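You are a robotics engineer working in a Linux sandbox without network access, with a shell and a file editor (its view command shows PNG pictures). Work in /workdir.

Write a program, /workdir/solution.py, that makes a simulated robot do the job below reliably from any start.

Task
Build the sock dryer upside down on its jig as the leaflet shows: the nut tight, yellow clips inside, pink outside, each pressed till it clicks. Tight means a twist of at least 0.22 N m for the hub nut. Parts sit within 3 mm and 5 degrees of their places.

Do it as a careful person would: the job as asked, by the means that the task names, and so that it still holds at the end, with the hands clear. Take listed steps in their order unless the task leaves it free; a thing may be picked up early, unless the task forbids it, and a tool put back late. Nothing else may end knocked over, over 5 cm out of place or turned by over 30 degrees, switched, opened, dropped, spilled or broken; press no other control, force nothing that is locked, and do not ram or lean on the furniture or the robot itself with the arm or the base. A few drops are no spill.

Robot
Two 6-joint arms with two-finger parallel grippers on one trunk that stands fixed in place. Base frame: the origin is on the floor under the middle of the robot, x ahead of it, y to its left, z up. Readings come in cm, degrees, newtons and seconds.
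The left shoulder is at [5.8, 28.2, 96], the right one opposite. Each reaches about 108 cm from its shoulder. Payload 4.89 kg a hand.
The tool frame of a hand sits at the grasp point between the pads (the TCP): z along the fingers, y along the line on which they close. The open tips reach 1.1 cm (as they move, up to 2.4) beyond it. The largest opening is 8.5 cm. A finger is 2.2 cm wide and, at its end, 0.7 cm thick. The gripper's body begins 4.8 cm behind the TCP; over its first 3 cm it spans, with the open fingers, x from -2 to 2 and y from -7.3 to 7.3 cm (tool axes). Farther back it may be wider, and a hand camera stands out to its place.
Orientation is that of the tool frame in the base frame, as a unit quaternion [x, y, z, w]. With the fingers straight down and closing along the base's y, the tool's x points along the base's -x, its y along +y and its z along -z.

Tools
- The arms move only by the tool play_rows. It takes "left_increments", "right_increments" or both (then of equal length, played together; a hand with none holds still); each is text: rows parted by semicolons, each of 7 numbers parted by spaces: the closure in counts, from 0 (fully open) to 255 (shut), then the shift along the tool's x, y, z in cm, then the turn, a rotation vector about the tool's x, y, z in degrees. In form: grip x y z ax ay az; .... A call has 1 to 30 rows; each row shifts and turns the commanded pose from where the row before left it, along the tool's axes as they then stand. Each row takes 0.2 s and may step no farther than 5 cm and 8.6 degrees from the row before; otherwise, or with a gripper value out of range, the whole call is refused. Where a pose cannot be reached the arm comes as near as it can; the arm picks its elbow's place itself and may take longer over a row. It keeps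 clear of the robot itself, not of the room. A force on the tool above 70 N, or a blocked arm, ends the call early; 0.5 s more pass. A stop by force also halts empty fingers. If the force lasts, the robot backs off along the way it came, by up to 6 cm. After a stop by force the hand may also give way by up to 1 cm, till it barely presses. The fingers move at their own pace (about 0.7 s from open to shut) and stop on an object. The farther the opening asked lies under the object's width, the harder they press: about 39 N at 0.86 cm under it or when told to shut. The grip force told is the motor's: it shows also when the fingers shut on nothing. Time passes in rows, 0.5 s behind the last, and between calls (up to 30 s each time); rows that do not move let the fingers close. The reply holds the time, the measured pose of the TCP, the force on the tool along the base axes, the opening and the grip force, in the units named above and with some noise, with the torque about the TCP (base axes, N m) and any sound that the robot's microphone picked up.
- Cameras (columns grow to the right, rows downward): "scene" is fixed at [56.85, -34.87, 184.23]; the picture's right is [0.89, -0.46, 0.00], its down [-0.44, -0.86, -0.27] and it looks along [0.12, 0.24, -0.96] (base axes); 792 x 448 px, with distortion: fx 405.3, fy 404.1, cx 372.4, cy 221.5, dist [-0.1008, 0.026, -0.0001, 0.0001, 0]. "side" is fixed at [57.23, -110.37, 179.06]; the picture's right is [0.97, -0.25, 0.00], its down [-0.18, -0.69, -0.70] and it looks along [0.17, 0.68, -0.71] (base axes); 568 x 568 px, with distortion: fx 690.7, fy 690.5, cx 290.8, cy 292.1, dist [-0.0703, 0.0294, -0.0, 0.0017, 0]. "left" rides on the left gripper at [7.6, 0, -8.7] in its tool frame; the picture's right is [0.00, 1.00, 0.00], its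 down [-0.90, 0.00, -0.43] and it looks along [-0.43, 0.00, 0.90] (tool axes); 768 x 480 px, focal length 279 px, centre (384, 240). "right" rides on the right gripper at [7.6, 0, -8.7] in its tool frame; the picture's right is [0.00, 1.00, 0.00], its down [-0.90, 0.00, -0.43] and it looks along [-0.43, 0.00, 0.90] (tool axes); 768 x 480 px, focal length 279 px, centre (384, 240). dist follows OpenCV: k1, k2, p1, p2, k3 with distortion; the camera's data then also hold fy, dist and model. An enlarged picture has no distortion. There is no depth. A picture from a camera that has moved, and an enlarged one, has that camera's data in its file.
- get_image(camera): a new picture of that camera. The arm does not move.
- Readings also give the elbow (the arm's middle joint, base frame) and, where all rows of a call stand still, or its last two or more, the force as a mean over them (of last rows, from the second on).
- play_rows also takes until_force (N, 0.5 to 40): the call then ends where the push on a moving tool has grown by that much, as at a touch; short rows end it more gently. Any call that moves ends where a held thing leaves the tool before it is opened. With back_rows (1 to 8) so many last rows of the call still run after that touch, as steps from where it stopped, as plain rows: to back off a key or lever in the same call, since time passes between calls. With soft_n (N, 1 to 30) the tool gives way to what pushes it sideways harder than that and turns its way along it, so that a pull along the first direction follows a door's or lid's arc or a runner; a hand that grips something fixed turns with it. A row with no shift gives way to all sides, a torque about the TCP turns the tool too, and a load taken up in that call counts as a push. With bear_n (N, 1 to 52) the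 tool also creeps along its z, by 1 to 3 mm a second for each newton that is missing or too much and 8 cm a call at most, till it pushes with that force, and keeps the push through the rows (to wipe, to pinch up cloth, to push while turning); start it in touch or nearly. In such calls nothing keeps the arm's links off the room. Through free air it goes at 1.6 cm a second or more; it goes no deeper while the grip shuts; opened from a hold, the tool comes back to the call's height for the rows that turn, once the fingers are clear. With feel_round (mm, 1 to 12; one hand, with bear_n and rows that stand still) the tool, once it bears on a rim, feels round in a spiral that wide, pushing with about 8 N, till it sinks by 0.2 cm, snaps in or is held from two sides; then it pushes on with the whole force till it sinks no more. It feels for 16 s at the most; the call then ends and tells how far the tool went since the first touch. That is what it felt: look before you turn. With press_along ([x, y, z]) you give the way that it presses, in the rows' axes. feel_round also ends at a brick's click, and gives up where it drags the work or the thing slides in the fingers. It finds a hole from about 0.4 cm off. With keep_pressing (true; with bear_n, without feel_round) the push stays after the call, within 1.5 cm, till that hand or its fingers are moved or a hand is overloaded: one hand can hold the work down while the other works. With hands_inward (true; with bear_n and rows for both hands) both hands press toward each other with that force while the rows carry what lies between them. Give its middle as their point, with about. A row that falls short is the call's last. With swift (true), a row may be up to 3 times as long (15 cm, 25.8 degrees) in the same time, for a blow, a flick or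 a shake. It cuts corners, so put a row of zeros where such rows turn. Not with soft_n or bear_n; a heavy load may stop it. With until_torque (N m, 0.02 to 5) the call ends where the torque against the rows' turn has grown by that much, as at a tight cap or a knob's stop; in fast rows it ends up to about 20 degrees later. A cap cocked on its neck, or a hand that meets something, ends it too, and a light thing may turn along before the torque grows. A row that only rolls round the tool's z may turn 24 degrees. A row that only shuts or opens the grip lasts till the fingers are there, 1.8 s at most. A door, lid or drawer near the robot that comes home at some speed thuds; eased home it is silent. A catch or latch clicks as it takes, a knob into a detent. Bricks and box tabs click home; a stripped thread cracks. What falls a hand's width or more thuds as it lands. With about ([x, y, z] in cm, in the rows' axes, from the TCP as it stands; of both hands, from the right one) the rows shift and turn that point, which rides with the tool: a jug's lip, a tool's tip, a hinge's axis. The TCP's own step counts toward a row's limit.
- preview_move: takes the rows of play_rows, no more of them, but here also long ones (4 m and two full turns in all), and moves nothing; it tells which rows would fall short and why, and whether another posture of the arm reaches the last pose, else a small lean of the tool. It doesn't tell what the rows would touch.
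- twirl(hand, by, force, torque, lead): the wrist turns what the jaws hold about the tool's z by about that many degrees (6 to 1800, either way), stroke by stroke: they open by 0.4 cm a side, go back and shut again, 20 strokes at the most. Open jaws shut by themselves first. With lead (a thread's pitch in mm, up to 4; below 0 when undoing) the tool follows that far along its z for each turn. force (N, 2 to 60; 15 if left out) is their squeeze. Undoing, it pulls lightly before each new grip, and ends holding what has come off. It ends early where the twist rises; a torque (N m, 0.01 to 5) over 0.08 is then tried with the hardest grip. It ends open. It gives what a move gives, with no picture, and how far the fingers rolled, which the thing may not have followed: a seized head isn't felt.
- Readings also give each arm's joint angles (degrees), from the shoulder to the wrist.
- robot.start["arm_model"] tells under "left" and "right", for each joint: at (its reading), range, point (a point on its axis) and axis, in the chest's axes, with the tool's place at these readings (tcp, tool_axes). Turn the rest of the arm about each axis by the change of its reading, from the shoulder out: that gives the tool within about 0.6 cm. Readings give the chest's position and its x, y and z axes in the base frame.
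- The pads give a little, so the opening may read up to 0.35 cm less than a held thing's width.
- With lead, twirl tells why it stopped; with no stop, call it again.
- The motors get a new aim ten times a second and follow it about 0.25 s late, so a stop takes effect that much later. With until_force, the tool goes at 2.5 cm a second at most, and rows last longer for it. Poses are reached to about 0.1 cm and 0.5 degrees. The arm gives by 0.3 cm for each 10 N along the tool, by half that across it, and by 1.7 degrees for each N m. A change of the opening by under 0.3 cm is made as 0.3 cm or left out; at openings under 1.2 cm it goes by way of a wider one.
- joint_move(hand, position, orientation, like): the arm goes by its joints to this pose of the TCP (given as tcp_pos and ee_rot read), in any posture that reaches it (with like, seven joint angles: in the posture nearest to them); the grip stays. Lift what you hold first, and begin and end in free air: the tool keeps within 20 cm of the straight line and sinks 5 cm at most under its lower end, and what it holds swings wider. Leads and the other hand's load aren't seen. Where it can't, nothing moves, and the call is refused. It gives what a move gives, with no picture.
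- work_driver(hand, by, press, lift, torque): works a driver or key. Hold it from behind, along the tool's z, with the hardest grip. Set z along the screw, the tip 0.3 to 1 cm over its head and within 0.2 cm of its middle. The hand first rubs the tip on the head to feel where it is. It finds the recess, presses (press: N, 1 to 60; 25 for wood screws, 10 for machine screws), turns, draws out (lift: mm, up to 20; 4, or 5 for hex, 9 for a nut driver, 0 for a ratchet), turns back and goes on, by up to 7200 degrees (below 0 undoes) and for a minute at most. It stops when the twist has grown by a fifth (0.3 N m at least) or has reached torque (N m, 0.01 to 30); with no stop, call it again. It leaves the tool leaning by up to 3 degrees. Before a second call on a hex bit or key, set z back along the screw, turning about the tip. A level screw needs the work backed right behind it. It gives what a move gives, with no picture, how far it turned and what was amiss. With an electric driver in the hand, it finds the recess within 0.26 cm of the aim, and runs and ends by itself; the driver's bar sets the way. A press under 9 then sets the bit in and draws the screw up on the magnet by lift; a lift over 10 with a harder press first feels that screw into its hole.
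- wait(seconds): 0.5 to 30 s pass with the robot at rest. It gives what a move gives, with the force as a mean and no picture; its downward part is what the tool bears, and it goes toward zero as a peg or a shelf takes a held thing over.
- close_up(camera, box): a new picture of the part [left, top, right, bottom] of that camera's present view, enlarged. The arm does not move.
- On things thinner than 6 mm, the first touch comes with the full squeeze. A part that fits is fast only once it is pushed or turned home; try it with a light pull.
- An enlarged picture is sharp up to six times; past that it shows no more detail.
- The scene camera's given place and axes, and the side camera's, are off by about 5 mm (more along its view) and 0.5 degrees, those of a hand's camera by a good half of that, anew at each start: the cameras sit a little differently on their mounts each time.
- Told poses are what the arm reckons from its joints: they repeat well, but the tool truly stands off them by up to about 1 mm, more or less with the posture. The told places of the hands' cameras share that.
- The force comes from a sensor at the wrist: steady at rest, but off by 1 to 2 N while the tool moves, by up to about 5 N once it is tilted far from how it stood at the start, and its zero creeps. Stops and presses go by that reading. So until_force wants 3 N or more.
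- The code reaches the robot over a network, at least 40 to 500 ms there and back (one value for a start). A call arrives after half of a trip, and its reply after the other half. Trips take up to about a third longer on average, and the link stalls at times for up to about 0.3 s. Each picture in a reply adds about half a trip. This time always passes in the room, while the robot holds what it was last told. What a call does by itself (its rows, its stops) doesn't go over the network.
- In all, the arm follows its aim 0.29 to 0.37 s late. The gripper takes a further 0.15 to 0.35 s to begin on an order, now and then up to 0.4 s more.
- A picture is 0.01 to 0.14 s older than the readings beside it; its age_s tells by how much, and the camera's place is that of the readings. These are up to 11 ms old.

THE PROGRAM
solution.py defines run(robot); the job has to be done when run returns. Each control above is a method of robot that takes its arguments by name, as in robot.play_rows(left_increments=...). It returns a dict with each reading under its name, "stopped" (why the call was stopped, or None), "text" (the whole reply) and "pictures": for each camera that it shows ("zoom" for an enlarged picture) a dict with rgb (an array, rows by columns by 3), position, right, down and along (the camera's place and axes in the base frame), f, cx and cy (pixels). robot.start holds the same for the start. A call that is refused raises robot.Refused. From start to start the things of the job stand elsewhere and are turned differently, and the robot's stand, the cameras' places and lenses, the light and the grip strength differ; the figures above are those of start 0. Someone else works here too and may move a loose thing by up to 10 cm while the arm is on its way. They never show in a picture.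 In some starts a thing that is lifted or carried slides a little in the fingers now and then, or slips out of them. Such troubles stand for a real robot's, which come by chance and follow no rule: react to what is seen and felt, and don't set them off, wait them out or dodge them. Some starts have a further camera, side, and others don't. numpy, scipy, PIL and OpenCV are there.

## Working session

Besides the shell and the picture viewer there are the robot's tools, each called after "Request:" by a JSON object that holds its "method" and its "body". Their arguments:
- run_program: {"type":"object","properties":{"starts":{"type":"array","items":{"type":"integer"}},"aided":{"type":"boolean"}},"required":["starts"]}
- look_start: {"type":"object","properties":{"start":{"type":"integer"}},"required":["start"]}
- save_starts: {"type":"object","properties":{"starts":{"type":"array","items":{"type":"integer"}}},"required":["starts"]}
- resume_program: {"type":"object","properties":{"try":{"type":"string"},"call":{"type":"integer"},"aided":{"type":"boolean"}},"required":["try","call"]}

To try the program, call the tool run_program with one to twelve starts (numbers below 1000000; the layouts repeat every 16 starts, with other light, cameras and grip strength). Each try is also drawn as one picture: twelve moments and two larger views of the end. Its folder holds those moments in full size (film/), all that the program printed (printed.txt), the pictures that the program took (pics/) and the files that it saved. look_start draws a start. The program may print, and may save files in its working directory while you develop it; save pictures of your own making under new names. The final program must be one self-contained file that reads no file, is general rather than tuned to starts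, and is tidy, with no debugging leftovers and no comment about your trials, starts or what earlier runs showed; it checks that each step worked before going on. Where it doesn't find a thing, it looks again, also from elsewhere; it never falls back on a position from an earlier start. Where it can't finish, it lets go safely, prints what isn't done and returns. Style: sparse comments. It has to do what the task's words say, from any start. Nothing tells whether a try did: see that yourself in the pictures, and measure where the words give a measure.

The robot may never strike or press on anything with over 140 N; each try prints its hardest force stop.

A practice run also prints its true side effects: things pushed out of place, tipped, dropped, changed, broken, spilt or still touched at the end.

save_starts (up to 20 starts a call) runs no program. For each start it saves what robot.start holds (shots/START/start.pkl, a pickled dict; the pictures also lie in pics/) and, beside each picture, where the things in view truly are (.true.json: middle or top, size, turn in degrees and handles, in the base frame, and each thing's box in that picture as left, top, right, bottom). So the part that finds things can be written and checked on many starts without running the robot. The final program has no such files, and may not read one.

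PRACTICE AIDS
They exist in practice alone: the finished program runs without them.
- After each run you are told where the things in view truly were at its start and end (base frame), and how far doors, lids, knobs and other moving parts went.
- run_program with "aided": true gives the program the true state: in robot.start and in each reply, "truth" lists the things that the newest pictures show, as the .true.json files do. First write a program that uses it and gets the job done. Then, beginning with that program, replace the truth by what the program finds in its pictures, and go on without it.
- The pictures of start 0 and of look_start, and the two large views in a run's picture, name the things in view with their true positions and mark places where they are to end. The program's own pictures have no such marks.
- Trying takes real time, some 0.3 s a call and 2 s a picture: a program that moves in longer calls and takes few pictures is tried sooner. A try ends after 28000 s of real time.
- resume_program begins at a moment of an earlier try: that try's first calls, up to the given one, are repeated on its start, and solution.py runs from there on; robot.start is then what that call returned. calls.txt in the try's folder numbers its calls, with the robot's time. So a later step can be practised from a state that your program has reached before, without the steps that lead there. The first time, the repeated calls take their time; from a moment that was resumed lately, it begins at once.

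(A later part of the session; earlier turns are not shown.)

```bash
cd /workdir; cat src/a_core.py src/b_parts.py
```

```text
"""Builds the sock dryer on its jig: six arms, the hub nut, the yellow clips, the pink clips.

Lengths are in cm and angles in degrees. A pose is a 4x4 matrix in the base frame.
"""
import cv2
import numpy as np
from scipy import ndimage
from scipy.spatial import ConvexHull
from scipy.spatial.transform import Rotation

UP = np.array([0.0, 0.0, 1.0])


# ---------------------------------------------------------------- poses

def rot(vector):
    return cv2.Rodrigues(np.radians(np.asarray(vector, float)))[0]


def pose(position=(0, 0, 0), turn=(0, 0, 0)):
    T = np.eye(4)
    T[:3, :3] = rot(turn) if np.ndim(turn) == 1 else turn
    T[:3, 3] = position
    return T


def flat(x, y, z, yaw=0.0):
    return pose((x, y, z), (0, 0, yaw))


def inv(T):
    return pose(-T[:3, :3].T @ T[:3, 3], T[:3, :3].T)


def apply(T, points):
    return np.asarray(points, float) @ T[:3, :3].T + T[:3, 3]


def shifted(T, step):
    return pose(T[:3, 3] + step, T[:3, :3])


def raised(T, height):
    return shifted(T, height * UP)


def turn_between(A, B):
    """Rotation vector from A to B in A's axes."""
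    return Rotation.from_matrix(A[:3, :3].T @ B[:3, :3]).as_rotvec(degrees=True)


def distance(A, B):
    return float(np.linalg.norm(A[:3, 3] - B[:3, 3]))


def yaw_of(T):
    return float(np.degrees(np.arctan2(T[1, 0], T[0, 0])))


def lean_of(T):
    return float(np.degrees(np.arccos(np.clip(T[2, 2], -1, 1))))


def wrap(angle):
    return (angle + 180.0) % 360.0 - 180.0


def heading(yaw):
    return np.array([np.cos(np.radians(yaw)), np.sin(np.radians(yaw)), 0.0])


def tool(position, yaw=0.0, tilt=0.0, roll=0.0):
    """Fingers down, the camera looking along yaw; tilt swings the fingertips that way."""
    turn = rot((0, 0, yaw)) @ rot((roll, 0, 0)) @ rot((0, -tilt, 0)) @ np.diag([-1.0, 1.0, -1.0])
    return pose(position, turn)


# ---------------------------------------------------------------- pictures

class View:
    """A picture with its camera; `told` is the camera's pose as the robot gives it."""

    def __init__(self, picture, correction=None):
        self.rgb = np.asarray(picture["rgb"], np.float32)
        self.smooth = cv2.GaussianBlur(self.rgb, (0, 0), 0.8)
        axes = np.array([picture["right"], picture["down"], picture["along"]], float).T
        self.told = pose(picture["position"], Rotation.from_matrix(axes).as_matrix())
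        self.camera = self.told if correction is None else self.told @ correction
        self.focal = np.array([picture["f"], picture.get("fy", picture["f"])], float)
        self.centre = np.array([picture["cx"], picture["cy"]], float) - 0.5
        self.dist = picture.get("dist")
        self.size = np.array(self.rgb.shape[1::-1])
        self.hidden = np.zeros(self.rgb.shape[:2], np.uint8)

    def pixels(self, local):
        """Pixels of points given in the camera's frame."""
        xy = local[..., :2] / np.maximum(local[..., 2:], 0.5)
        if self.dist is not None:
            k1, k2, p1, p2, k3 = self.dist
            x, y = xy[..., 0], xy[..., 1]
            r2 = np.minimum(x * x + y * y, 2.0)
            gain = 1 + r2 * (k1 + r2 * (k2 + r2 * k3))
            xy = np.stack([x * gain + 2 * p1 * x * y + p2 * (r2 + 2 * x * x),
                           y * gain + p1 * (r2 + 2 * y * y) + 2 * p2 * x * y], -1)
        return xy * self.focal + self.centre

    def project(self, points):
        return self.pixels(apply(inv(self.camera), points))

    def hide(self, corners):
        """Leaves out what a convex body with these corners covers."""
        cv2.fillConvexPoly(self.hidden, cv2.convexHull(self.project(corners).astype(np.int32)), 1)

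    def shows(self, uv, margin=0):
        cell = np.clip(uv, margin, self.size - 1 - margin)
        return np.all(cell == uv, -1) & (self.hidden[cell[..., 1].astype(int), cell[..., 0].astype(int)] == 0)

    def sample(self, uv):
        grid = np.asarray(uv, np.float32)
        rows = grid.reshape(-1, grid.shape[-2], 2)
        values = cv2.remap(self.smooth, rows[..., 0], rows[..., 1], cv2.INTER_LINEAR,
                           borderMode=cv2.BORDER_REPLICATE)
        return values.reshape(grid.shape[:-1] + (3,))


# Colour weights that fall across an edge, from a part's face outward.
LIGHT = (0.33, 0.34, 0.33)
TEAL = (-1.0, 0.5, 0.5)
WOOD = (1.0, 0.0, -1.0)
WHITE = (-0.5, 0.0, 1.0)
YELLOW = (0.25, 0.25, -1.0)
PINK = (0.45, -1.0, 0.35)


class Edges:
    """Sample points along a part's edges, in the part's frame.

    A point counts where the face `front` looks toward the camera and the face `back` away.
    """

    def __init__(self):
        self.rows = []

    def line(self, a, b, outward, colour, front=None, back=None, spacing=0.25, tag=0):
        a, b = np.array(a, float), np.array(b, float)
        length = np.linalg.norm(b - a)
        count = max(2, int(length / spacing + 0.37))
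        for share in (np.arange(count) + 0.5) / count:
            self.point(a + share * (b - a), (b - a) / length, outward, colour, front, back, tag)

    def point(self, at, tangent, outward, colour, front=None, back=None, tag=0):
        faces = [np.zeros(3) if face is None else face for face in (front, back)]
        self.rows.append(np.concatenate([at, tangent, outward, colour, *faces, [tag]]))

    def circle(self, centre, radius, colour, sign=1, count=24, tag=0):
        for angle in np.arange(count) * 360.0 / count:
            out = heading(angle)
            self.point(centre + radius * out, heading(angle + 90), sign * out, colour, tag=tag)

    def wall(self, a, b, out, depth, colour, spacing=0.25, tag=0):
        """The rim a-b of a top face and the foot of the wall below it."""
        a, b, out = np.array(a, float), np.array(b, float), np.array(out, float)
        self.line(a, b, out, colour, back=out, spacing=spacing, tag=tag)
        self.line(a, b, out, LIGHT, front=out, spacing=spacing, tag=tag)
        if depth:
            self.line(a - depth * UP, b - depth * UP, out, colour, front=out, spacing=2 * spacing, tag=tag)

    def table(self):
        return np.array(self.rows)


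def find_edges(view, local, edges, reach):
    """Searches across each edge point, `local` being the part's pose in the camera's frame.

    Returns the rows of the points in view, the pixels found, the normals and the contrasts.
    """
    turn = local[:3, :3]
    points = apply(local, edges[:, 0:3])
    uv = view.pixels(points)
    front = np.sum(edges[:, 12:15] @ turn.T * points, 1)
    back = np.sum(edges[:, 15:18] @ turn.T * points, 1)
    rows = np.flatnonzero(view.shows(uv, 4) & (front <= 0) & (back >= 0) & (points[:, 2] > 2))
    if not len(rows):
        return rows, np.zeros((0, 2)), np.zeros((0, 2)), np.zeros(0)
    edges, points, uv = edges[rows], points[rows], uv[rows]
    along = view.pixels(points + 0.01 * edges[:, 3:6] @ turn.T) - uv
    along /= np.linalg.norm(along, axis=1, keepdims=True) + 1e-9
    normal = along[:, ::-1] * [1, -1]
    out = view.pixels(points + 0.01 * edges[:, 6:9] @ turn.T) - uv
    normal *= np.where(np.sum(normal * out, 1) < 0, -1, 1)[:, None]

    scale = view.focal[0] / np.median(points[:, 2])
    span = float(np.clip(reach * scale, 2.0, 70.0))
    offsets = np.arange(-np.ceil(span) - 2, np.ceil(span) + 2.25, 0.5)
    line = uv[:, None] + offsets[None, :, None] * normal[:, None]
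    spread = np.clip(0.04 * scale, 0.7, 3.0)
    colours = sum(view.sample(line + k * spread * along[:, None]) for k in (-2, -1, 0, 1, 2)) / 5
    profile = np.einsum("nkc,nc->nk", colours, edges[:, 9:12])
    fall = profile[:, :-4] - profile[:, 4:]
    offsets = offsets[2:-2]
    peak = (fall[:, 1:-1] >= fall[:, :-2]) & (fall[:, 1:-1] > fall[:, 2:])
    best = np.argmax(peak * fall[:, 1:-1] * np.exp(-0.7 * (offsets[1:-1] / span) ** 2), 1) + 1
    index = np.arange(len(rows))
    low, top, high = fall[index, best - 1], fall[index, best], fall[index, best + 1]
    fine = np.clip(0.25 * (high - low) / np.maximum(2 * top - low - high, 1e-6), -0.5, 0.5)
    found = uv + (offsets[best] + fine)[:, None] * normal
    return rows, found, normal, top * peak[index, best - 1]


class Fit:
    """Fits parameters to edges. Each item is (view, edges, x -> the part's pose in that camera)."""

    def __init__(self, items, start, spread, reaches=(0.5, 0.25, 0.12, 0.06)):
        start, spread = np.array(start, float), np.array(spread, float)
        self.items, self.x = items, start.copy()
        for reach in reaches:
            self.match(reach)
            for step in range(5):
                errors = self.errors(self.x)
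                slopes = np.stack([(self.errors(self.x + 1e-3 * unit) - errors) / 1e-3
                                   for unit in np.eye(len(start))], 1)
                limit = np.maximum(0.6, self.scales * reach * 0.6 ** (step + 1))
                weights = self.weights / (1 + (errors / limit) ** 2) ** 2 / np.maximum(limit, 1.0) ** 2
                normal = slopes.T @ (slopes * weights[:, None]) + np.diag(spread ** -2.0)
                pull = slopes.T @ (weights * errors) + (self.x - start) / spread ** 2
                self.x = self.x - np.linalg.solve(normal, pull)
        self.residuals = self.errors(self.x)
        self.good = (self.weights > 0) & (np.abs(self.residuals) < np.maximum(0.8, 0.025 * self.scales))
        self.sigma = np.sqrt(np.diag(np.linalg.inv(normal)))

    def match(self, reach):
        self.matches, weights, scales, tags, owners = [], [], [], [], []
        for number, (view, edges, place) in enumerate(self.items):
            local = place(self.x)
            rows, found, normal, contrast = find_edges(view, local, edges, reach)
            self.matches.append((edges[rows, :3], found, normal))
            weights.append(np.clip(contrast / 12.0, 0, 1) ** 2 * (contrast > 2.5))
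            scales.append(view.focal[0] / apply(local, edges[rows, :3])[:, 2])
            tags.append(edges[rows, 18])
            owners.append(np.full(len(rows), number))
        self.weights, self.scales = np.concatenate(weights), np.concatenate(scales)
        self.tags, self.owners = np.concatenate(tags), np.concatenate(owners)

    def errors(self, x):
        return np.concatenate([np.sum((view.pixels(apply(place(x), points)) - found) * normal, 1)
                               for (view, _, place), (points, found, normal) in zip(self.items, self.matches)])

    def share(self, *tags):
        """The share of the points in view (with one of these tags) that lie on an edge."""
        chosen = np.isin(self.tags, tags) if tags else np.ones(len(self.tags), bool)
        return float(self.good[chosen].mean()) if chosen.sum() >= 4 else 0.0


class Solid:
    """A part of one colour, made of convex pieces, for fitting its outline from any side."""

    def __init__(self, *pieces, spacing=0.15):
        self.planes, rows = [], []
        for number, corners in enumerate(pieces):
            hull = ConvexHull(corners)
            self.planes.append(hull.equations)
            for face, neighbours in enumerate(hull.neighbors):
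                for corner, other in enumerate(neighbours):
                    front, back = hull.equations[face, :3], hull.equations[other, :3]
                    if front @ back < 0.9999:
                        edges = Edges()
                        a, b = hull.points[np.delete(hull.simplices[face], corner)]
                        edges.line(a, b, front + back, (0, 0, 0), front, back, spacing, tag=number)
                        rows += edges.rows
        self.table = np.array(rows)

    def outline(self, local, colour):
        """The edge points on the outline, `local` being the part's pose in the camera's frame."""
        eye = inv(local)[:3, 3]
        rays = self.table[:, :3] - eye
        keep = (np.sum(self.table[:, 12:15] * rays, 1) < 0) & (np.sum(self.table[:, 15:18] * rays, 1) > 0)
        table, rays = self.table[keep], rays[keep]
        keep = np.ones(len(table), bool)
        for number, planes in enumerate(self.planes):
            slope = rays @ planes[:, :3].T
            cross = (0.05 - planes[:, :3] @ eye - planes[:, 3]) / np.where(slope == 0, 1e-9, slope)
            covered = np.where(slope < 0, cross, -np.inf).max(1) < np.where(slope >= 0, cross, np.inf).min(1)
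            keep &= ~covered | (table[:, 18] == number)
        table = table[keep]
        table[:, 9:12], table[:, 12:18] = colour, 0
        return table


def rings(*levels, count=12):
    """Corners of a round piece from (radius, height) pairs."""
    return [radius * heading(360.0 * (k + 0.5) / count) + height * UP for radius, height in levels for k in range(count)]


# ---------------------------------------------------------------- the parts

TABLE = 74.0

# Jig: origin on the table under the hub's stud, x toward the middle of a side of its plate.
PLATE_HALF, PLATE_TOP, RIB_TOP = 15.4, 0.8, 1.6
HUB_RADIUS, HUB_TOP, STUD_RADIUS, STUD_TOP = 3.6, 2.72, 0.8, 4.07
PIN_CIRCLE = 2.3
SPOKES = (30, 90, 150, -150, -90, -30)
HOOK_MIDDLE, HOOK_RADIUS, HOOK_WIRE, HOOK_HEIGHT = 11.25, 2.33, 0.3, 1.22

# Arm: origin under its pin hole, x toward the sockets.
ARM_START, ARM_END, ARM_HALF, ARM_TOP, COLLAR_TOP = -0.75, 13.75, 0.7, 1.2, 1.4
ARM_MIDDLE = (ARM_START + ARM_END) / 2
SOCKET_AT = {"yellow": 6.85, "pink": 12.5}

# Nut: origin under its middle.
NUT_RADIUS, NUT_FLANGE, KNOB_RADIUS, NUT_TOP = 3.3, 0.4, 1.8, 2.4

# Clip: origin at the peg's tip, z toward the jaws, y across its flat faces.
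CLIP_HALF, PEG_LENGTH, CLIP_TOP = 0.59, 1.0, 6.8
CLIP_OUTLINE = ((1.0, 1.82), (0.53, 5.5), (0.3, CLIP_TOP))

# Block that holds the clips: origin on the table under its middle, x along it.
BLOCK_HALF, BLOCK_TOP = (7.5, 4.6), 1.6
BLOCK_HOLES = [(x, y) for x in (-5.5, 0.0, 5.5) for y in (-2.8, 2.8)]

# Leaflet: origin at the middle of its foot, x toward its back.
LEAFLET_HALF, LEAFLET_LENGTH, LEAFLET_LEAN = 21.15, 30.3, 30.0

COUNT = {"arm": 6, "nut": 1, "yellow": 6, "pink": 6}
NAME = {"arm": "arm", "nut": "hub nut", "yellow": "yellow clip", "pink": "pink clip"}
COLOUR = {"arm": "teal", "yellow": "yellow", "pink": "pink"}
OUTLINE, SLOT, RIB, PIN, END, HOLE, BORE = range(1, 8)
BODY, FLANGE, PEG = range(3)


def jig_edges():
    edges = Edges()
    for spoke in SPOKES:
        out, side = heading(spoke - 30), heading(spoke + 60)
        middle = PLATE_HALF * out + PLATE_TOP * UP
        edges.wall(middle - 7.3 * side, middle + 7.3 * side, out, 0, WOOD, spacing=0.6, tag=OUTLINE)
        out, side = heading(spoke), heading(spoke + 90)
        for sign in (1, -1):
            slot, rib = 0.8 * sign * side + HUB_TOP * UP, 0.68 * sign * side + RIB_TOP * UP
            edges.line(slot + 1.6 * out, slot + 3.3 * out, -sign * side, LIGHT, spacing=0.15, tag=SLOT)
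            edges.line(rib + 5 * out, rib + 14 * out, sign * side, LIGHT, spacing=0.8, tag=RIB)
        edges.circle(PIN_CIRCLE * out + 2.64 * UP, 0.3, LIGHT, count=8, tag=PIN)
    edges.circle(3.97 * UP, STUD_RADIUS, LIGHT, count=16, tag=PIN)
    return edges.table()


def hook_edges():
    edges = Edges()
    for start, end, y in ((4.6, 8.1, 0), (HOOK_MIDDLE - 0.5, HOOK_MIDDLE + 0.5, HOOK_RADIUS),
                          (HOOK_MIDDLE - 0.5, HOOK_MIDDLE + 0.5, -HOOK_RADIUS)):
        for sign in (1, -1):
            edges.line((start, y + sign * HOOK_WIRE, HOOK_HEIGHT), (end, y + sign * HOOK_WIRE, HOOK_HEIGHT),
                       (0, sign, 0), WHITE, spacing=0.15, tag=RIB)
    return edges.table()


def arm_edges():
    edges = Edges()
    for sign in (1, -1):
        side = np.array([0, sign * ARM_HALF, ARM_TOP])
        edges.wall(side + (ARM_START + 0.1, 0, 0), side + (ARM_END - 0.1, 0, 0), (0, sign, 0), ARM_TOP, TEAL, tag=OUTLINE)
    for x, sign in ((ARM_START, -1), (ARM_END, 1)):
        edges.wall((x, -0.6, ARM_TOP), (x, 0.6, ARM_TOP), (sign, 0, 0), ARM_TOP, TEAL, spacing=0.1, tag=END)
    edges.circle(ARM_TOP * UP, 0.325, LIGHT, sign=-1, count=20, tag=HOLE)
    for x in SOCKET_AT.values():
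        edges.circle(np.array([x, 0, 1.3]), 0.31, LIGHT, sign=-1, count=20, tag=BORE)
    return edges.table()


def nut_edges():
    edges = Edges()
    corners = rings((NUT_RADIUS, NUT_FLANGE), count=32)
    for k, corner in enumerate(corners):
        edges.wall(corners[k - 1], corner, heading(k * 360 / 32), NUT_FLANGE, LIGHT, spacing=0.3, tag=OUTLINE)
    return edges.table()


def block_edges():
    edges = Edges()
    x, y = BLOCK_HALF
    for sign in (1, -1):
        edges.wall((-x, sign * y, BLOCK_TOP), (x, sign * y, BLOCK_TOP), (0, sign, 0), BLOCK_TOP, WOOD, 0.5, OUTLINE)
        edges.wall((sign * x, -y, BLOCK_TOP), (sign * x, y, BLOCK_TOP), (sign, 0, 0), BLOCK_TOP, WOOD, 0.5, OUTLINE)
    return edges.table()


def leaflet_edges():
    edges = Edges()
    slope = rot((0, LEAFLET_LEAN, 0)) @ UP
    edges.line((0, -LEAFLET_HALF, 0), (0, LEAFLET_HALF, 0), -slope, LIGHT, spacing=1.0, tag=OUTLINE)
    for sign in (1, -1):
        corner = np.array([0, sign * LEAFLET_HALF, 0])
        edges.line(corner, corner + LEAFLET_LENGTH * slope, (0, sign, 0), LIGHT, spacing=1.0, tag=END)
    return edges.table()


JIG_EDGES, HOOK_EDGES, ARM_EDGES, NUT_EDGES = jig_edges(), hook_edges(), arm_edges(), nut_edges()
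BLOCK_EDGES, LEAFLET_EDGES = block_edges(), leaflet_edges()
ARM_SOLID = Solid([(x, y, z) for x in (ARM_START, ARM_END) for y in (-ARM_HALF, ARM_HALF) for z in (0, ARM_TOP)],
                  *(np.add(rings((0.65, ARM_TOP), (0.65, COLLAR_TOP)), (x, 0, 0)) for x in SOCKET_AT.values()))
CLIP_SOLID = Solid([(i * half, k * CLIP_HALF, z) for half, z in CLIP_OUTLINE for i in (1, -1) for k in (1, -1)],
                   rings((0.65, PEG_LENGTH), (0.65, 1.3)), rings((0.215, 0), (0.295, 0.08), (0.295, PEG_LENGTH)))
```

```bash
cd /workdir; cat src/b_search.py src/c_hand.py
```

```text
# ---------------------------------------------------------------- searching the table

WORK_MIDDLE, WORK_HALF = (85.0, 0.0), (42.0, 80.0)


def tint(rgb, name):
    """How much of the named colour each pixel has, from 0 to 1."""
    r, g, b = np.moveaxis(rgb, -1, 0)
    mean = (r + g + b) / 3 + 10
    if name == "white":
        return np.log(np.minimum(np.minimum(r, g), b) + 10)
    amount, low, high = {"teal": (np.minimum(g, b) - r - 0.7 * np.abs(b - g), 0.05, 0.3),
                         "wood": (r - b, 0.12, 0.35),
                         "yellow": (np.minimum(2 * g - r - b, 2 * (r - b)), 0.25, 0.5),
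                         "pink": (r + b - 2 * g, 0.25, 0.55)}[name]
    return np.clip((amount / mean - low) / (high - low), 0, 1)


def hexagon(u, v):
    return np.max([np.abs(u * x + v * y) for x, y, _ in map(heading, (0, 60, 120))], 0) - PLATE_HALF


def rectangle(half_u, half_v):
    return lambda u, v: np.maximum(np.abs(u) - half_u, np.abs(v) - half_v)


class Overhead:
    """A picture redrawn as seen from above, on a level plane at the given height."""

    CELL = 0.25

    def __init__(self, view, height, middle=WORK_MIDDLE, half=WORK_HALF):
        axes = [np.arange(middle[k] - half[k], middle[k] + half[k], self.CELL) for k in (0, 1)]
        self.points = np.stack(np.meshgrid(*axes, [height], indexing="ij"), -1)[:, :, 0]
        uv = view.project(self.points)
        self.seen = view.shows(uv) & (apply(inv(view.camera), self.points)[..., 2] > 2)
        self.rgb = view.sample(uv)

    def search(self, colour, shape, yaws, least, apart, inner=2.0, gap=0.4, outer=1.0):
        """Places (score, pose) where a shape has more of the colour than its surroundings, the best first.

        `shape` gives the distance outside its outline for coordinates along and across it.
        """
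        amount = tint(self.rgb, colour).astype(np.float32)
        amount[~self.seen] = np.median(amount[self.seen]) if colour == "white" and self.seen.any() else 0
        grid = np.arange(-100, 101) * self.CELL
        x, y = np.meshgrid(grid, grid, indexing="ij")
        scores = []
        for yaw in yaws:
            c, s, _ = heading(yaw)
            outside = shape(c * x + s * y, c * y - s * x)
            rim, ring = (outside > -inner) & (outside < -0.1), (outside > gap) & (outside < gap + outer)
            size = int(np.abs(np.argwhere(ring) - 100).max())
            kernel = (rim / rim.sum() - ring / ring.sum())[100 - size:101 + size, 100 - size:101 + size]
            scores.append(cv2.filter2D(amount, -1, kernel.astype(np.float32), borderType=cv2.BORDER_REPLICATE))
        best, turn, found = np.max(scores, 0), np.argmax(scores, 0), []
        while best.max() > least and len(found) < 30:
            cell = np.unravel_index(np.argmax(best), best.shape)
            place = flat(*self.points[cell][:2], TABLE, yaws[turn[cell]])
            found.append((float(best[cell]), place))
            local = apply(inv(place), self.points)
            best[shape(local[..., 0], local[..., 1]) < apart] = -1
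        return found


LEVEL = (1, 1, 0.02, 0.05, 0.05, 5)
COARSE, FINE = (1.2, 0.6, 0.3, 0.15), (0.4, 0.2, 0.1, 0.06)


def fit_pose(views, edges, guess, spread=LEVEL, reaches=FINE, frame=None):
    """Fits a pose; `edges` is a table, or gives one for a pose in a camera's frame.

    `spread` tells how far the guess may be off along and round the axes of `frame`, or else its own.
    """
    frame = guess if frame is None else frame
    inner = inv(frame) @ guess
    items = [(view, edges(inv(view.camera) @ guess) if callable(edges) else edges,
              lambda x, outer=inv(view.camera) @ frame: outer @ pose(x[:3], x[3:]) @ inner) for view in views]
    fit = Fit(items, np.zeros(6), spread, reaches)
    return frame @ pose(fit.x[:3], fit.x[3:]) @ inner, fit


def rating(kind, place, fit):
    """How well a fit agrees with its pictures. A clip's peg must show its colour."""
    score = np.sum(fit.good) - 1.5 * np.sum(~fit.good)
    if kind in SOCKET_AT:
        score += 15 * max(clip_shows(view, place, kind, (0.1, 0.4)).min() for view, _, _ in fit.items)
    return score


def best_fit(views, kind, guesses, spread, frame_of, rounds=(COARSE, FINE), edges=None):
    """Fits a part from each of some rough guesses, and gives the best pose with its fit."""
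    fits = []
    for guess in guesses:
        for reaches in rounds:
            guess, fit = fit_pose(views, edges or part_edges(kind), guess, spread, reaches, frame_of(guess))
        fits.append((guess, fit))
    return max(fits, key=lambda entry: rating(kind, *entry), default=(None, None))


def arm_outline(local):
    """An arm's outline from any side, with the holes that face the camera."""
    eye = inv(local)[:3, 3] - (ARM_MIDDLE, 0, 0.6)
    above = eye[2] / np.linalg.norm(eye)
    holes = ARM_EDGES[np.isin(ARM_EDGES[:, 18], (HOLE, BORE) if above > 0.4 else (HOLE,) if above < -0.4 else ())]
    holes[:, 2] *= above > 0
    return np.vstack([ARM_SOLID.outline(local, TEAL), holes])


def part_edges(kind, without=None):
    def arm(local):
        _, side, height = inv(local)[:3, 3]
        return ARM_EDGES if height > abs(side) else arm_outline(local)

    def clip(local):
        table = CLIP_SOLID.outline(local, YELLOW if kind == "yellow" else PINK)
        return table[table[:, 18] != without]

    return {"arm": arm, "nut": NUT_EDGES}.get(kind, clip)


def search_jig(view):
    found = Overhead(view, TABLE + PLATE_TOP).search("wood", hexagon, range(-30, 30, 3), 0.5, 10)
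    return [place for _, place in found]


def search_blocks(view):
    found = Overhead(view, TABLE + BLOCK_TOP).search("wood", rectangle(*BLOCK_HALF), range(0, 180, 6), 0.55, 4, inner=5)
    return [place for _, place in found]


def search_leaflet(view):
    def foot(u, v):
        return np.maximum(np.where(u > 4, u, -u), np.abs(v) - LEAFLET_HALF)

    found = Overhead(view, TABLE).search("white", foot, range(-45, 46, 3), 0.15, 4, inner=3)
    return [place for _, place in found]


def search_arms(view, height=TABLE, **region):
    plan = Overhead(view, height + 0.9, **region)
    found = plan.search("teal", rectangle(ARM_END - ARM_MIDDLE, ARM_HALF), range(0, 180, 3), 0.5, 0.6, gap=0.5, outer=2.0)
    return [(score, place @ flat(-ARM_MIDDLE, 0, height - TABLE)) for score, place in found]


def search_nuts(view, height=TABLE, **region):
    plan = Overhead(view, height + NUT_FLANGE, **region)
    found = plan.search("white", lambda u, v: np.hypot(u, v) - NUT_RADIUS, [0], 0.2, 3, inner=4, gap=0.7)
    return [(score, raised(place, height - TABLE)) for score, place in found]


def clip_shows(view, place, kind, heights=(2.5, 3.5, 4.5, 5.5)):
    """How much of a clip's colour there is at points along its axis."""
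    return tint(view.sample(view.project(apply(place, [(0, 0, z) for z in heights]))), kind)


def search_spots(view, kind):
    """Points over the table where something may be such a part, however it lies."""
    if kind == "nut":
        return [place[:3, 3] for _, place in search_nuts(view)[:8]]
    plan = Overhead(view, TABLE + 1.5)
    mask = ndimage.binary_opening((tint(plan.rgb, COLOUR[kind]) > 0.5) & plan.seen, np.ones((2, 2)))
    labels, count = ndimage.label(ndimage.binary_closing(mask, iterations=2))
    patches = sorted((plan.points[labels == k + 1] for k in range(count)), key=len, reverse=True)
    return [patch.mean(0) for patch in patches if 1.5 < len(patch) * plan.CELL ** 2 < 45]


def carve(views, kind, near):
    """A frame at the middle of the lump that has the part's colour in all views, with x along it."""
    axes = [near[0] + np.arange(-12, 12, 0.3), near[1] + np.arange(-12, 12, 0.3), TABLE + np.arange(0, 9, 0.3)]
    points = np.stack(np.meshgrid(*axes, indexing="ij"), -1)
    seen, coloured = 0, 0
    for view in views:
        uv = view.project(points)
        seen += view.shows(uv).astype(int)
        coloured += view.shows(uv) & (tint(view.sample(uv), COLOUR[kind]) > 0.4)
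    filled = (seen >= 2) & (coloured == seen)
    labels, count = ndimage.label(ndimage.binary_dilation(filled, iterations=2))
    lump = max((points[filled & (labels == k + 1)] for k in range(count)), key=len, default=[])
    if len(lump) < 40:
        return None
    middle = lump.mean(0)
    along = np.linalg.svd(lump - middle, full_matrices=False)[2][0]
    middle += along * np.mean(np.percentile((lump - middle) @ along, (1, 99)))
    yaw, slope = np.degrees([np.arctan2(along[1], along[0]), np.arcsin(along[2])])
    return flat(*middle, yaw) @ pose(turn=(0, -slope, 0))


def ways_to_lie(kind, axis):
    """Poses of an arm or a clip that has its middle at the origin of `axis` and its length along x."""
    ends = [axis, axis @ flat(0, 0, 0, 180)]
    if kind == "arm":
        return [T @ pose(turn=(roll, 0, 0)) @ flat(-ARM_MIDDLE, 0, -0.6) for T in ends for roll in range(0, 360, 45)]
    return [T @ pose(turn=(0, 90, 0)) @ flat(0, 0, -CLIP_TOP / 2, roll) for T in ends for roll in range(0, 180, 30)]


def fit_fallen(views, kind, near):
    """The pose and the fit of a part that lies anyhow near a point."""
    def fit(guesses):
        return best_fit(views, kind, guesses, (1, 1, 1, 15, 15, 15), lambda guess: pose(Part(kind, guess).middle()),
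                        edges=arm_outline if kind == "arm" else None)

    if kind == "nut":
        return fit([place for height in (0, 1.4, 2.8)
                    for _, place in search_nuts(views[0], TABLE + height, middle=near, half=(8, 8))[:2]])
    axis = carve(views, kind, near)
    if axis is None:
        return None, None
    place, _ = fit(ways_to_lie(kind, axis))
    return fit(ways_to_lie(kind, place @ inv(ways_to_lie(kind, np.eye(4))[0])))


# ---------------------------------------------------------------- the robot

SHOULDER_X, SHOULDER_Y, SHOULDER_Z = 6.0, 42.0, 96.0
ARM_LENGTH, WRIST_SIDE, WRIST_AHEAD, HAND_LENGTH = 81.7, 13.4, 10.0, 24.22
ROLL_LIMIT = 168.0
FINGER_HALF, TIP_THICKNESS = 1.1, 0.7
SHUT, WIDE = 0.0, 8.5
STIFFNESS = np.array([50.0, 50.0, 18.0])  # N for each cm that the tool is held back from its aim


class Trouble(Exception):
    """A step didn't work as it should."""


def finger_reach(opening):
    return np.sqrt(32.6 - (opening / 2 - 0.6) ** 2) - 3.3


def hand_balls(opening):
    """The hand as balls (x, y, z, radius) in the tool frame."""
    inner, tip = opening / 2, finger_reach(opening)
    balls = [(0, 0, z, 4.0) for z in (-8.8, -12, -15, -18, -21)]
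    balls += [(8.4, 0, -9.8, 2.2), (5.2, 0, -11, 1.6), (-4, 0, -10, 2.2)]
    for sign in (1, -1):
        balls += [(x, sign * (inner + 0.35), tip - 0.35, 0.35) for x in (-0.75, 0, 0.75)]
        balls += [(x, sign * (inner + 0.65), tip - back, 0.65) for x in (-0.5, 0.5) for back in (1.2, 2.2, 3.2)]
        balls += [(x, sign * (inner + 1.2), tip - 4.7, 1.3) for x in (-0.7, 0.7)]
        balls += [(0, sign * (inner / 2 + 2.8), -4.6, 2.0), (0, sign * 5.2, -7, 2.1)]
    return np.array(balls, float)


def finger_corners(opening):
    """Corners of the convex pieces of the fingers and the palm, in the tool frame."""
    inner, tip = opening / 2, finger_reach(opening)
    yield [(x, y, z) for x in (-2.2, 2.2) for y in (-7.3, 7.3) for z in (-4.7, -7)]
    for sign in (1, -1):
        yield [(x, sign * (inner + y), tip - back) for x in (-1.2, 1.2)
               for y, back in ((-0.05, -0.1), (0.8, -0.1), (1.4, 0.6), (1.4, 4), (-0.05, 4))]
        yield [(x, sign * y, z) for x in (-2, 2)
               for y, z in ((inner, tip - 4), (inner + 2.5, tip - 4), (7.3, -6), (1, -6))]


def posture(side, T):
    """The reach left over, the last joint's angle and the wrist's points for a tool pose."""
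    sign = 1 if side == "left" else -1
    shoulder = np.array([SHOULDER_X, sign * SHOULDER_Y, SHOULDER_Z])
    wrist = T[:3, 3] - HAND_LENGTH * T[:3, 2] - shoulder
    azimuth = np.arctan2(wrist[1], wrist[0]) + sign * np.arcsin(WRIST_SIDE / max(np.hypot(*wrist[:2]), 20))
    across = np.array([-np.sin(azimuth), np.cos(azimuth), 0.0])
    z = T[:3, 2]
    ahead = np.array([-z[2] * across[1], z[2] * across[0], z[0] * across[1] - z[1] * across[0]])
    ahead /= np.linalg.norm(ahead)
    inner = wrist - WRIST_AHEAD * ahead
    outer = inner + sign * WRIST_SIDE * across
    roll = np.degrees(np.arctan2(T[:3, 1] @ ahead, -T[:3, 0] @ ahead))
    return ARM_LENGTH - np.linalg.norm(outer), roll, np.array([wrist, inner, outer]) + shoulder


def reaches(side, T, spare=0.7):
    left_over, roll, _ = posture(side, T)
    return left_over > spare and abs(roll) < ROLL_LIMIT


def within_reach(side, T, spare=0.3):
    """The pose, drawn toward the shoulder as far as is needed."""
    for _ in range(6):
        left_over, _, points = posture(side, T)
        if left_over >= spare:
            break
        inward = np.array([SHOULDER_X, SHOULDER_Y if side == "left" else -SHOULDER_Y, points[2, 2]]) - points[2]
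        T = shifted(T, (spare - left_over + 0.05) * inward / np.linalg.norm(inward))
    return T


def line(side, start, goal, step):
    """Poses along a straight line; the last joint turns the way that its range allows."""
    swing = np.cross(start[:3, 2], goal[:3, 2])
    swing *= np.degrees(np.arccos(np.clip(start[:3, 2] @ goal[:3, 2], -1, 1))) / max(np.linalg.norm(swing), 1e-9)
    roll_from, roll_to = posture(side, start)[1], posture(side, goal)[1]

    def between(share):
        T = within_reach(side, pose(start[:3, 3] + share * (goal[:3, 3] - start[:3, 3]),
                                    rot(share * swing) @ start[:3, :3]), 0.1)
        missing = roll_from + share * (roll_to - roll_from) - posture(side, T)[1]
        return T @ pose(turn=(0, 0, missing))

    count = max(1, int(np.ceil(distance(start, goal) / step)), int(abs(roll_to - roll_from) / 30))
    while True:
        poses = [between((k + 1) / count) for k in range(count - 1)] + [goal]
        pairs = list(zip([start] + poses, poses))
        turns = [np.linalg.norm(turn_between(a, b)) for a, b in pairs]
        if max(turns) < 8.3 and max(distance(a, b) for a, b in pairs) < 4.9:
            return poses
        if count > 500:
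            raise Trouble("no smooth way for the hand")
        count = max(count + 1, int(sum(turns) / 8.3))


class Hand:
    def __init__(self, robot, side):
        self.robot, self.side = robot, side
        self.sign = 1 if side == "left" else -1
        self.rest = tool((40, 38 * self.sign, 104))
        self.opening = WIDE
        self.part = self.held = self.jig = None
        self.correction = np.eye(4)
        self.heard, self.free_force = "", np.zeros(3)
        self.read(robot.start)
        view = View(robot.start["pictures"][side])
        self.focal, self.centre = view.focal[0], view.centre + 0.5
        self.mounts = [inv(self.pose) @ view.told]

    def read(self, reply):
        self.pose = pose(reply[self.side + "_tcp_pos"],
                         Rotation.from_quat(reply[self.side + "_ee_rot"]).as_matrix())
        self.force = np.array(reply[self.side + "_wrist_force"], float)
        self.torque = np.array(reply[self.side + "_ft_torque"], float)
        self.width = reply[self.side + "_gripper_width"]
        self.stopped, self.text = reply.get("stopped"), reply["text"]
        self.heard += " ".join(line for line in self.text.splitlines() if line.startswith("heard"))

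    def wait(self):
        self.read(self.robot.wait(seconds=0.5))

    def play(self, poses, **options):
        """Goes through the poses, one row each. Returns False if the move was stopped."""
        counts = int(round(np.clip(255 * (1 - self.opening / 8.53), 0, 255)))
        rows, last = [], self.pose
        for T in poses:
            step = np.concatenate([apply(inv(last), T[:3, 3]), turn_between(last, T)])
            rows.append(" ".join([str(counts)] + [f"{value:.4f}" for value in step]))
            last = T
        for first in range(0, len(rows), 30):
            self.read(self.robot.play_rows(**{self.side + "_increments": ";".join(rows[first:first + 30])}, **options))
            if self.stopped:
                return False
        return True

    def move(self, *goals, step=4.0, settle=0, **options):
        poses, last = [], self.pose
        for goal in goals:
            poses += [last] * bool(poses) + line(self.side, last, goal, step)
            last = goal
        return self.play(poses + [last] * settle, **options)

    def rise(self, height, **options):
        return self.move(within_reach(self.side, raised(self.pose, height), 0.1), **options)

    def contact(self):
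        """A frame where the pads hold a part, with y along their closing and x level."""
        closing = self.pose[:3, 1]
        level = np.cross(closing, UP) / np.linalg.norm(np.cross(closing, UP))
        return pose(apply(self.pose, (0, 0, finger_reach(self.width) - 0.6)),
                    np.column_stack([level, closing, np.cross(level, closing)]))

    def is_at_rest(self):
        return distance(self.pose, self.rest) < 1

    def is_empty(self):
        return self.width < 0.5

    def push(self):
        """The force on the tool, less what it read in free air."""
        return self.force - self.free_force

    def ease(self):
        """Takes the push off."""
        self.play([shifted(self.pose, 0.9 * self.push() / STIFFNESS)] * 2)

    def set_opening(self, opening):
        self.opening = opening
        self.play([self.pose] * 2)

    def look(self, at=None, size=None):
        """A picture from the hand's camera; with `at`, enlarged to about `size` cm around that point."""
        if size is None:
            picture = self.robot.get_image(camera=self.side)["pictures"][self.side]
        else:
            local = apply(inv(self.pose @ self.mount() @ self.correction), at)
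            half = np.clip(0.5 * size * self.focal / local[2] * np.array([1.6, 1.0]), (64, 40), self.centre)
            middle = np.clip(self.centre + self.focal * local[:2] / local[2], half, 2 * self.centre - half)
            box = [int(v) for v in np.concatenate([middle - half, middle + half])]
            picture = self.robot.close_up(camera=self.side, box=box)["pictures"]["zoom"]
        view = View(picture, self.correction)
        self.mounts.append(inv(self.pose) @ view.told)
        self.pose = view.told @ inv(self.mount())
        for corners in finger_corners(self.width):
            view.hide(apply(self.pose, corners))
        return view

    def mount(self):
        turn = Rotation.from_matrix([T[:3, :3] for T in self.mounts]).mean().as_matrix()
        return pose(np.median([T[:3, 3] for T in self.mounts], 0), turn)
```

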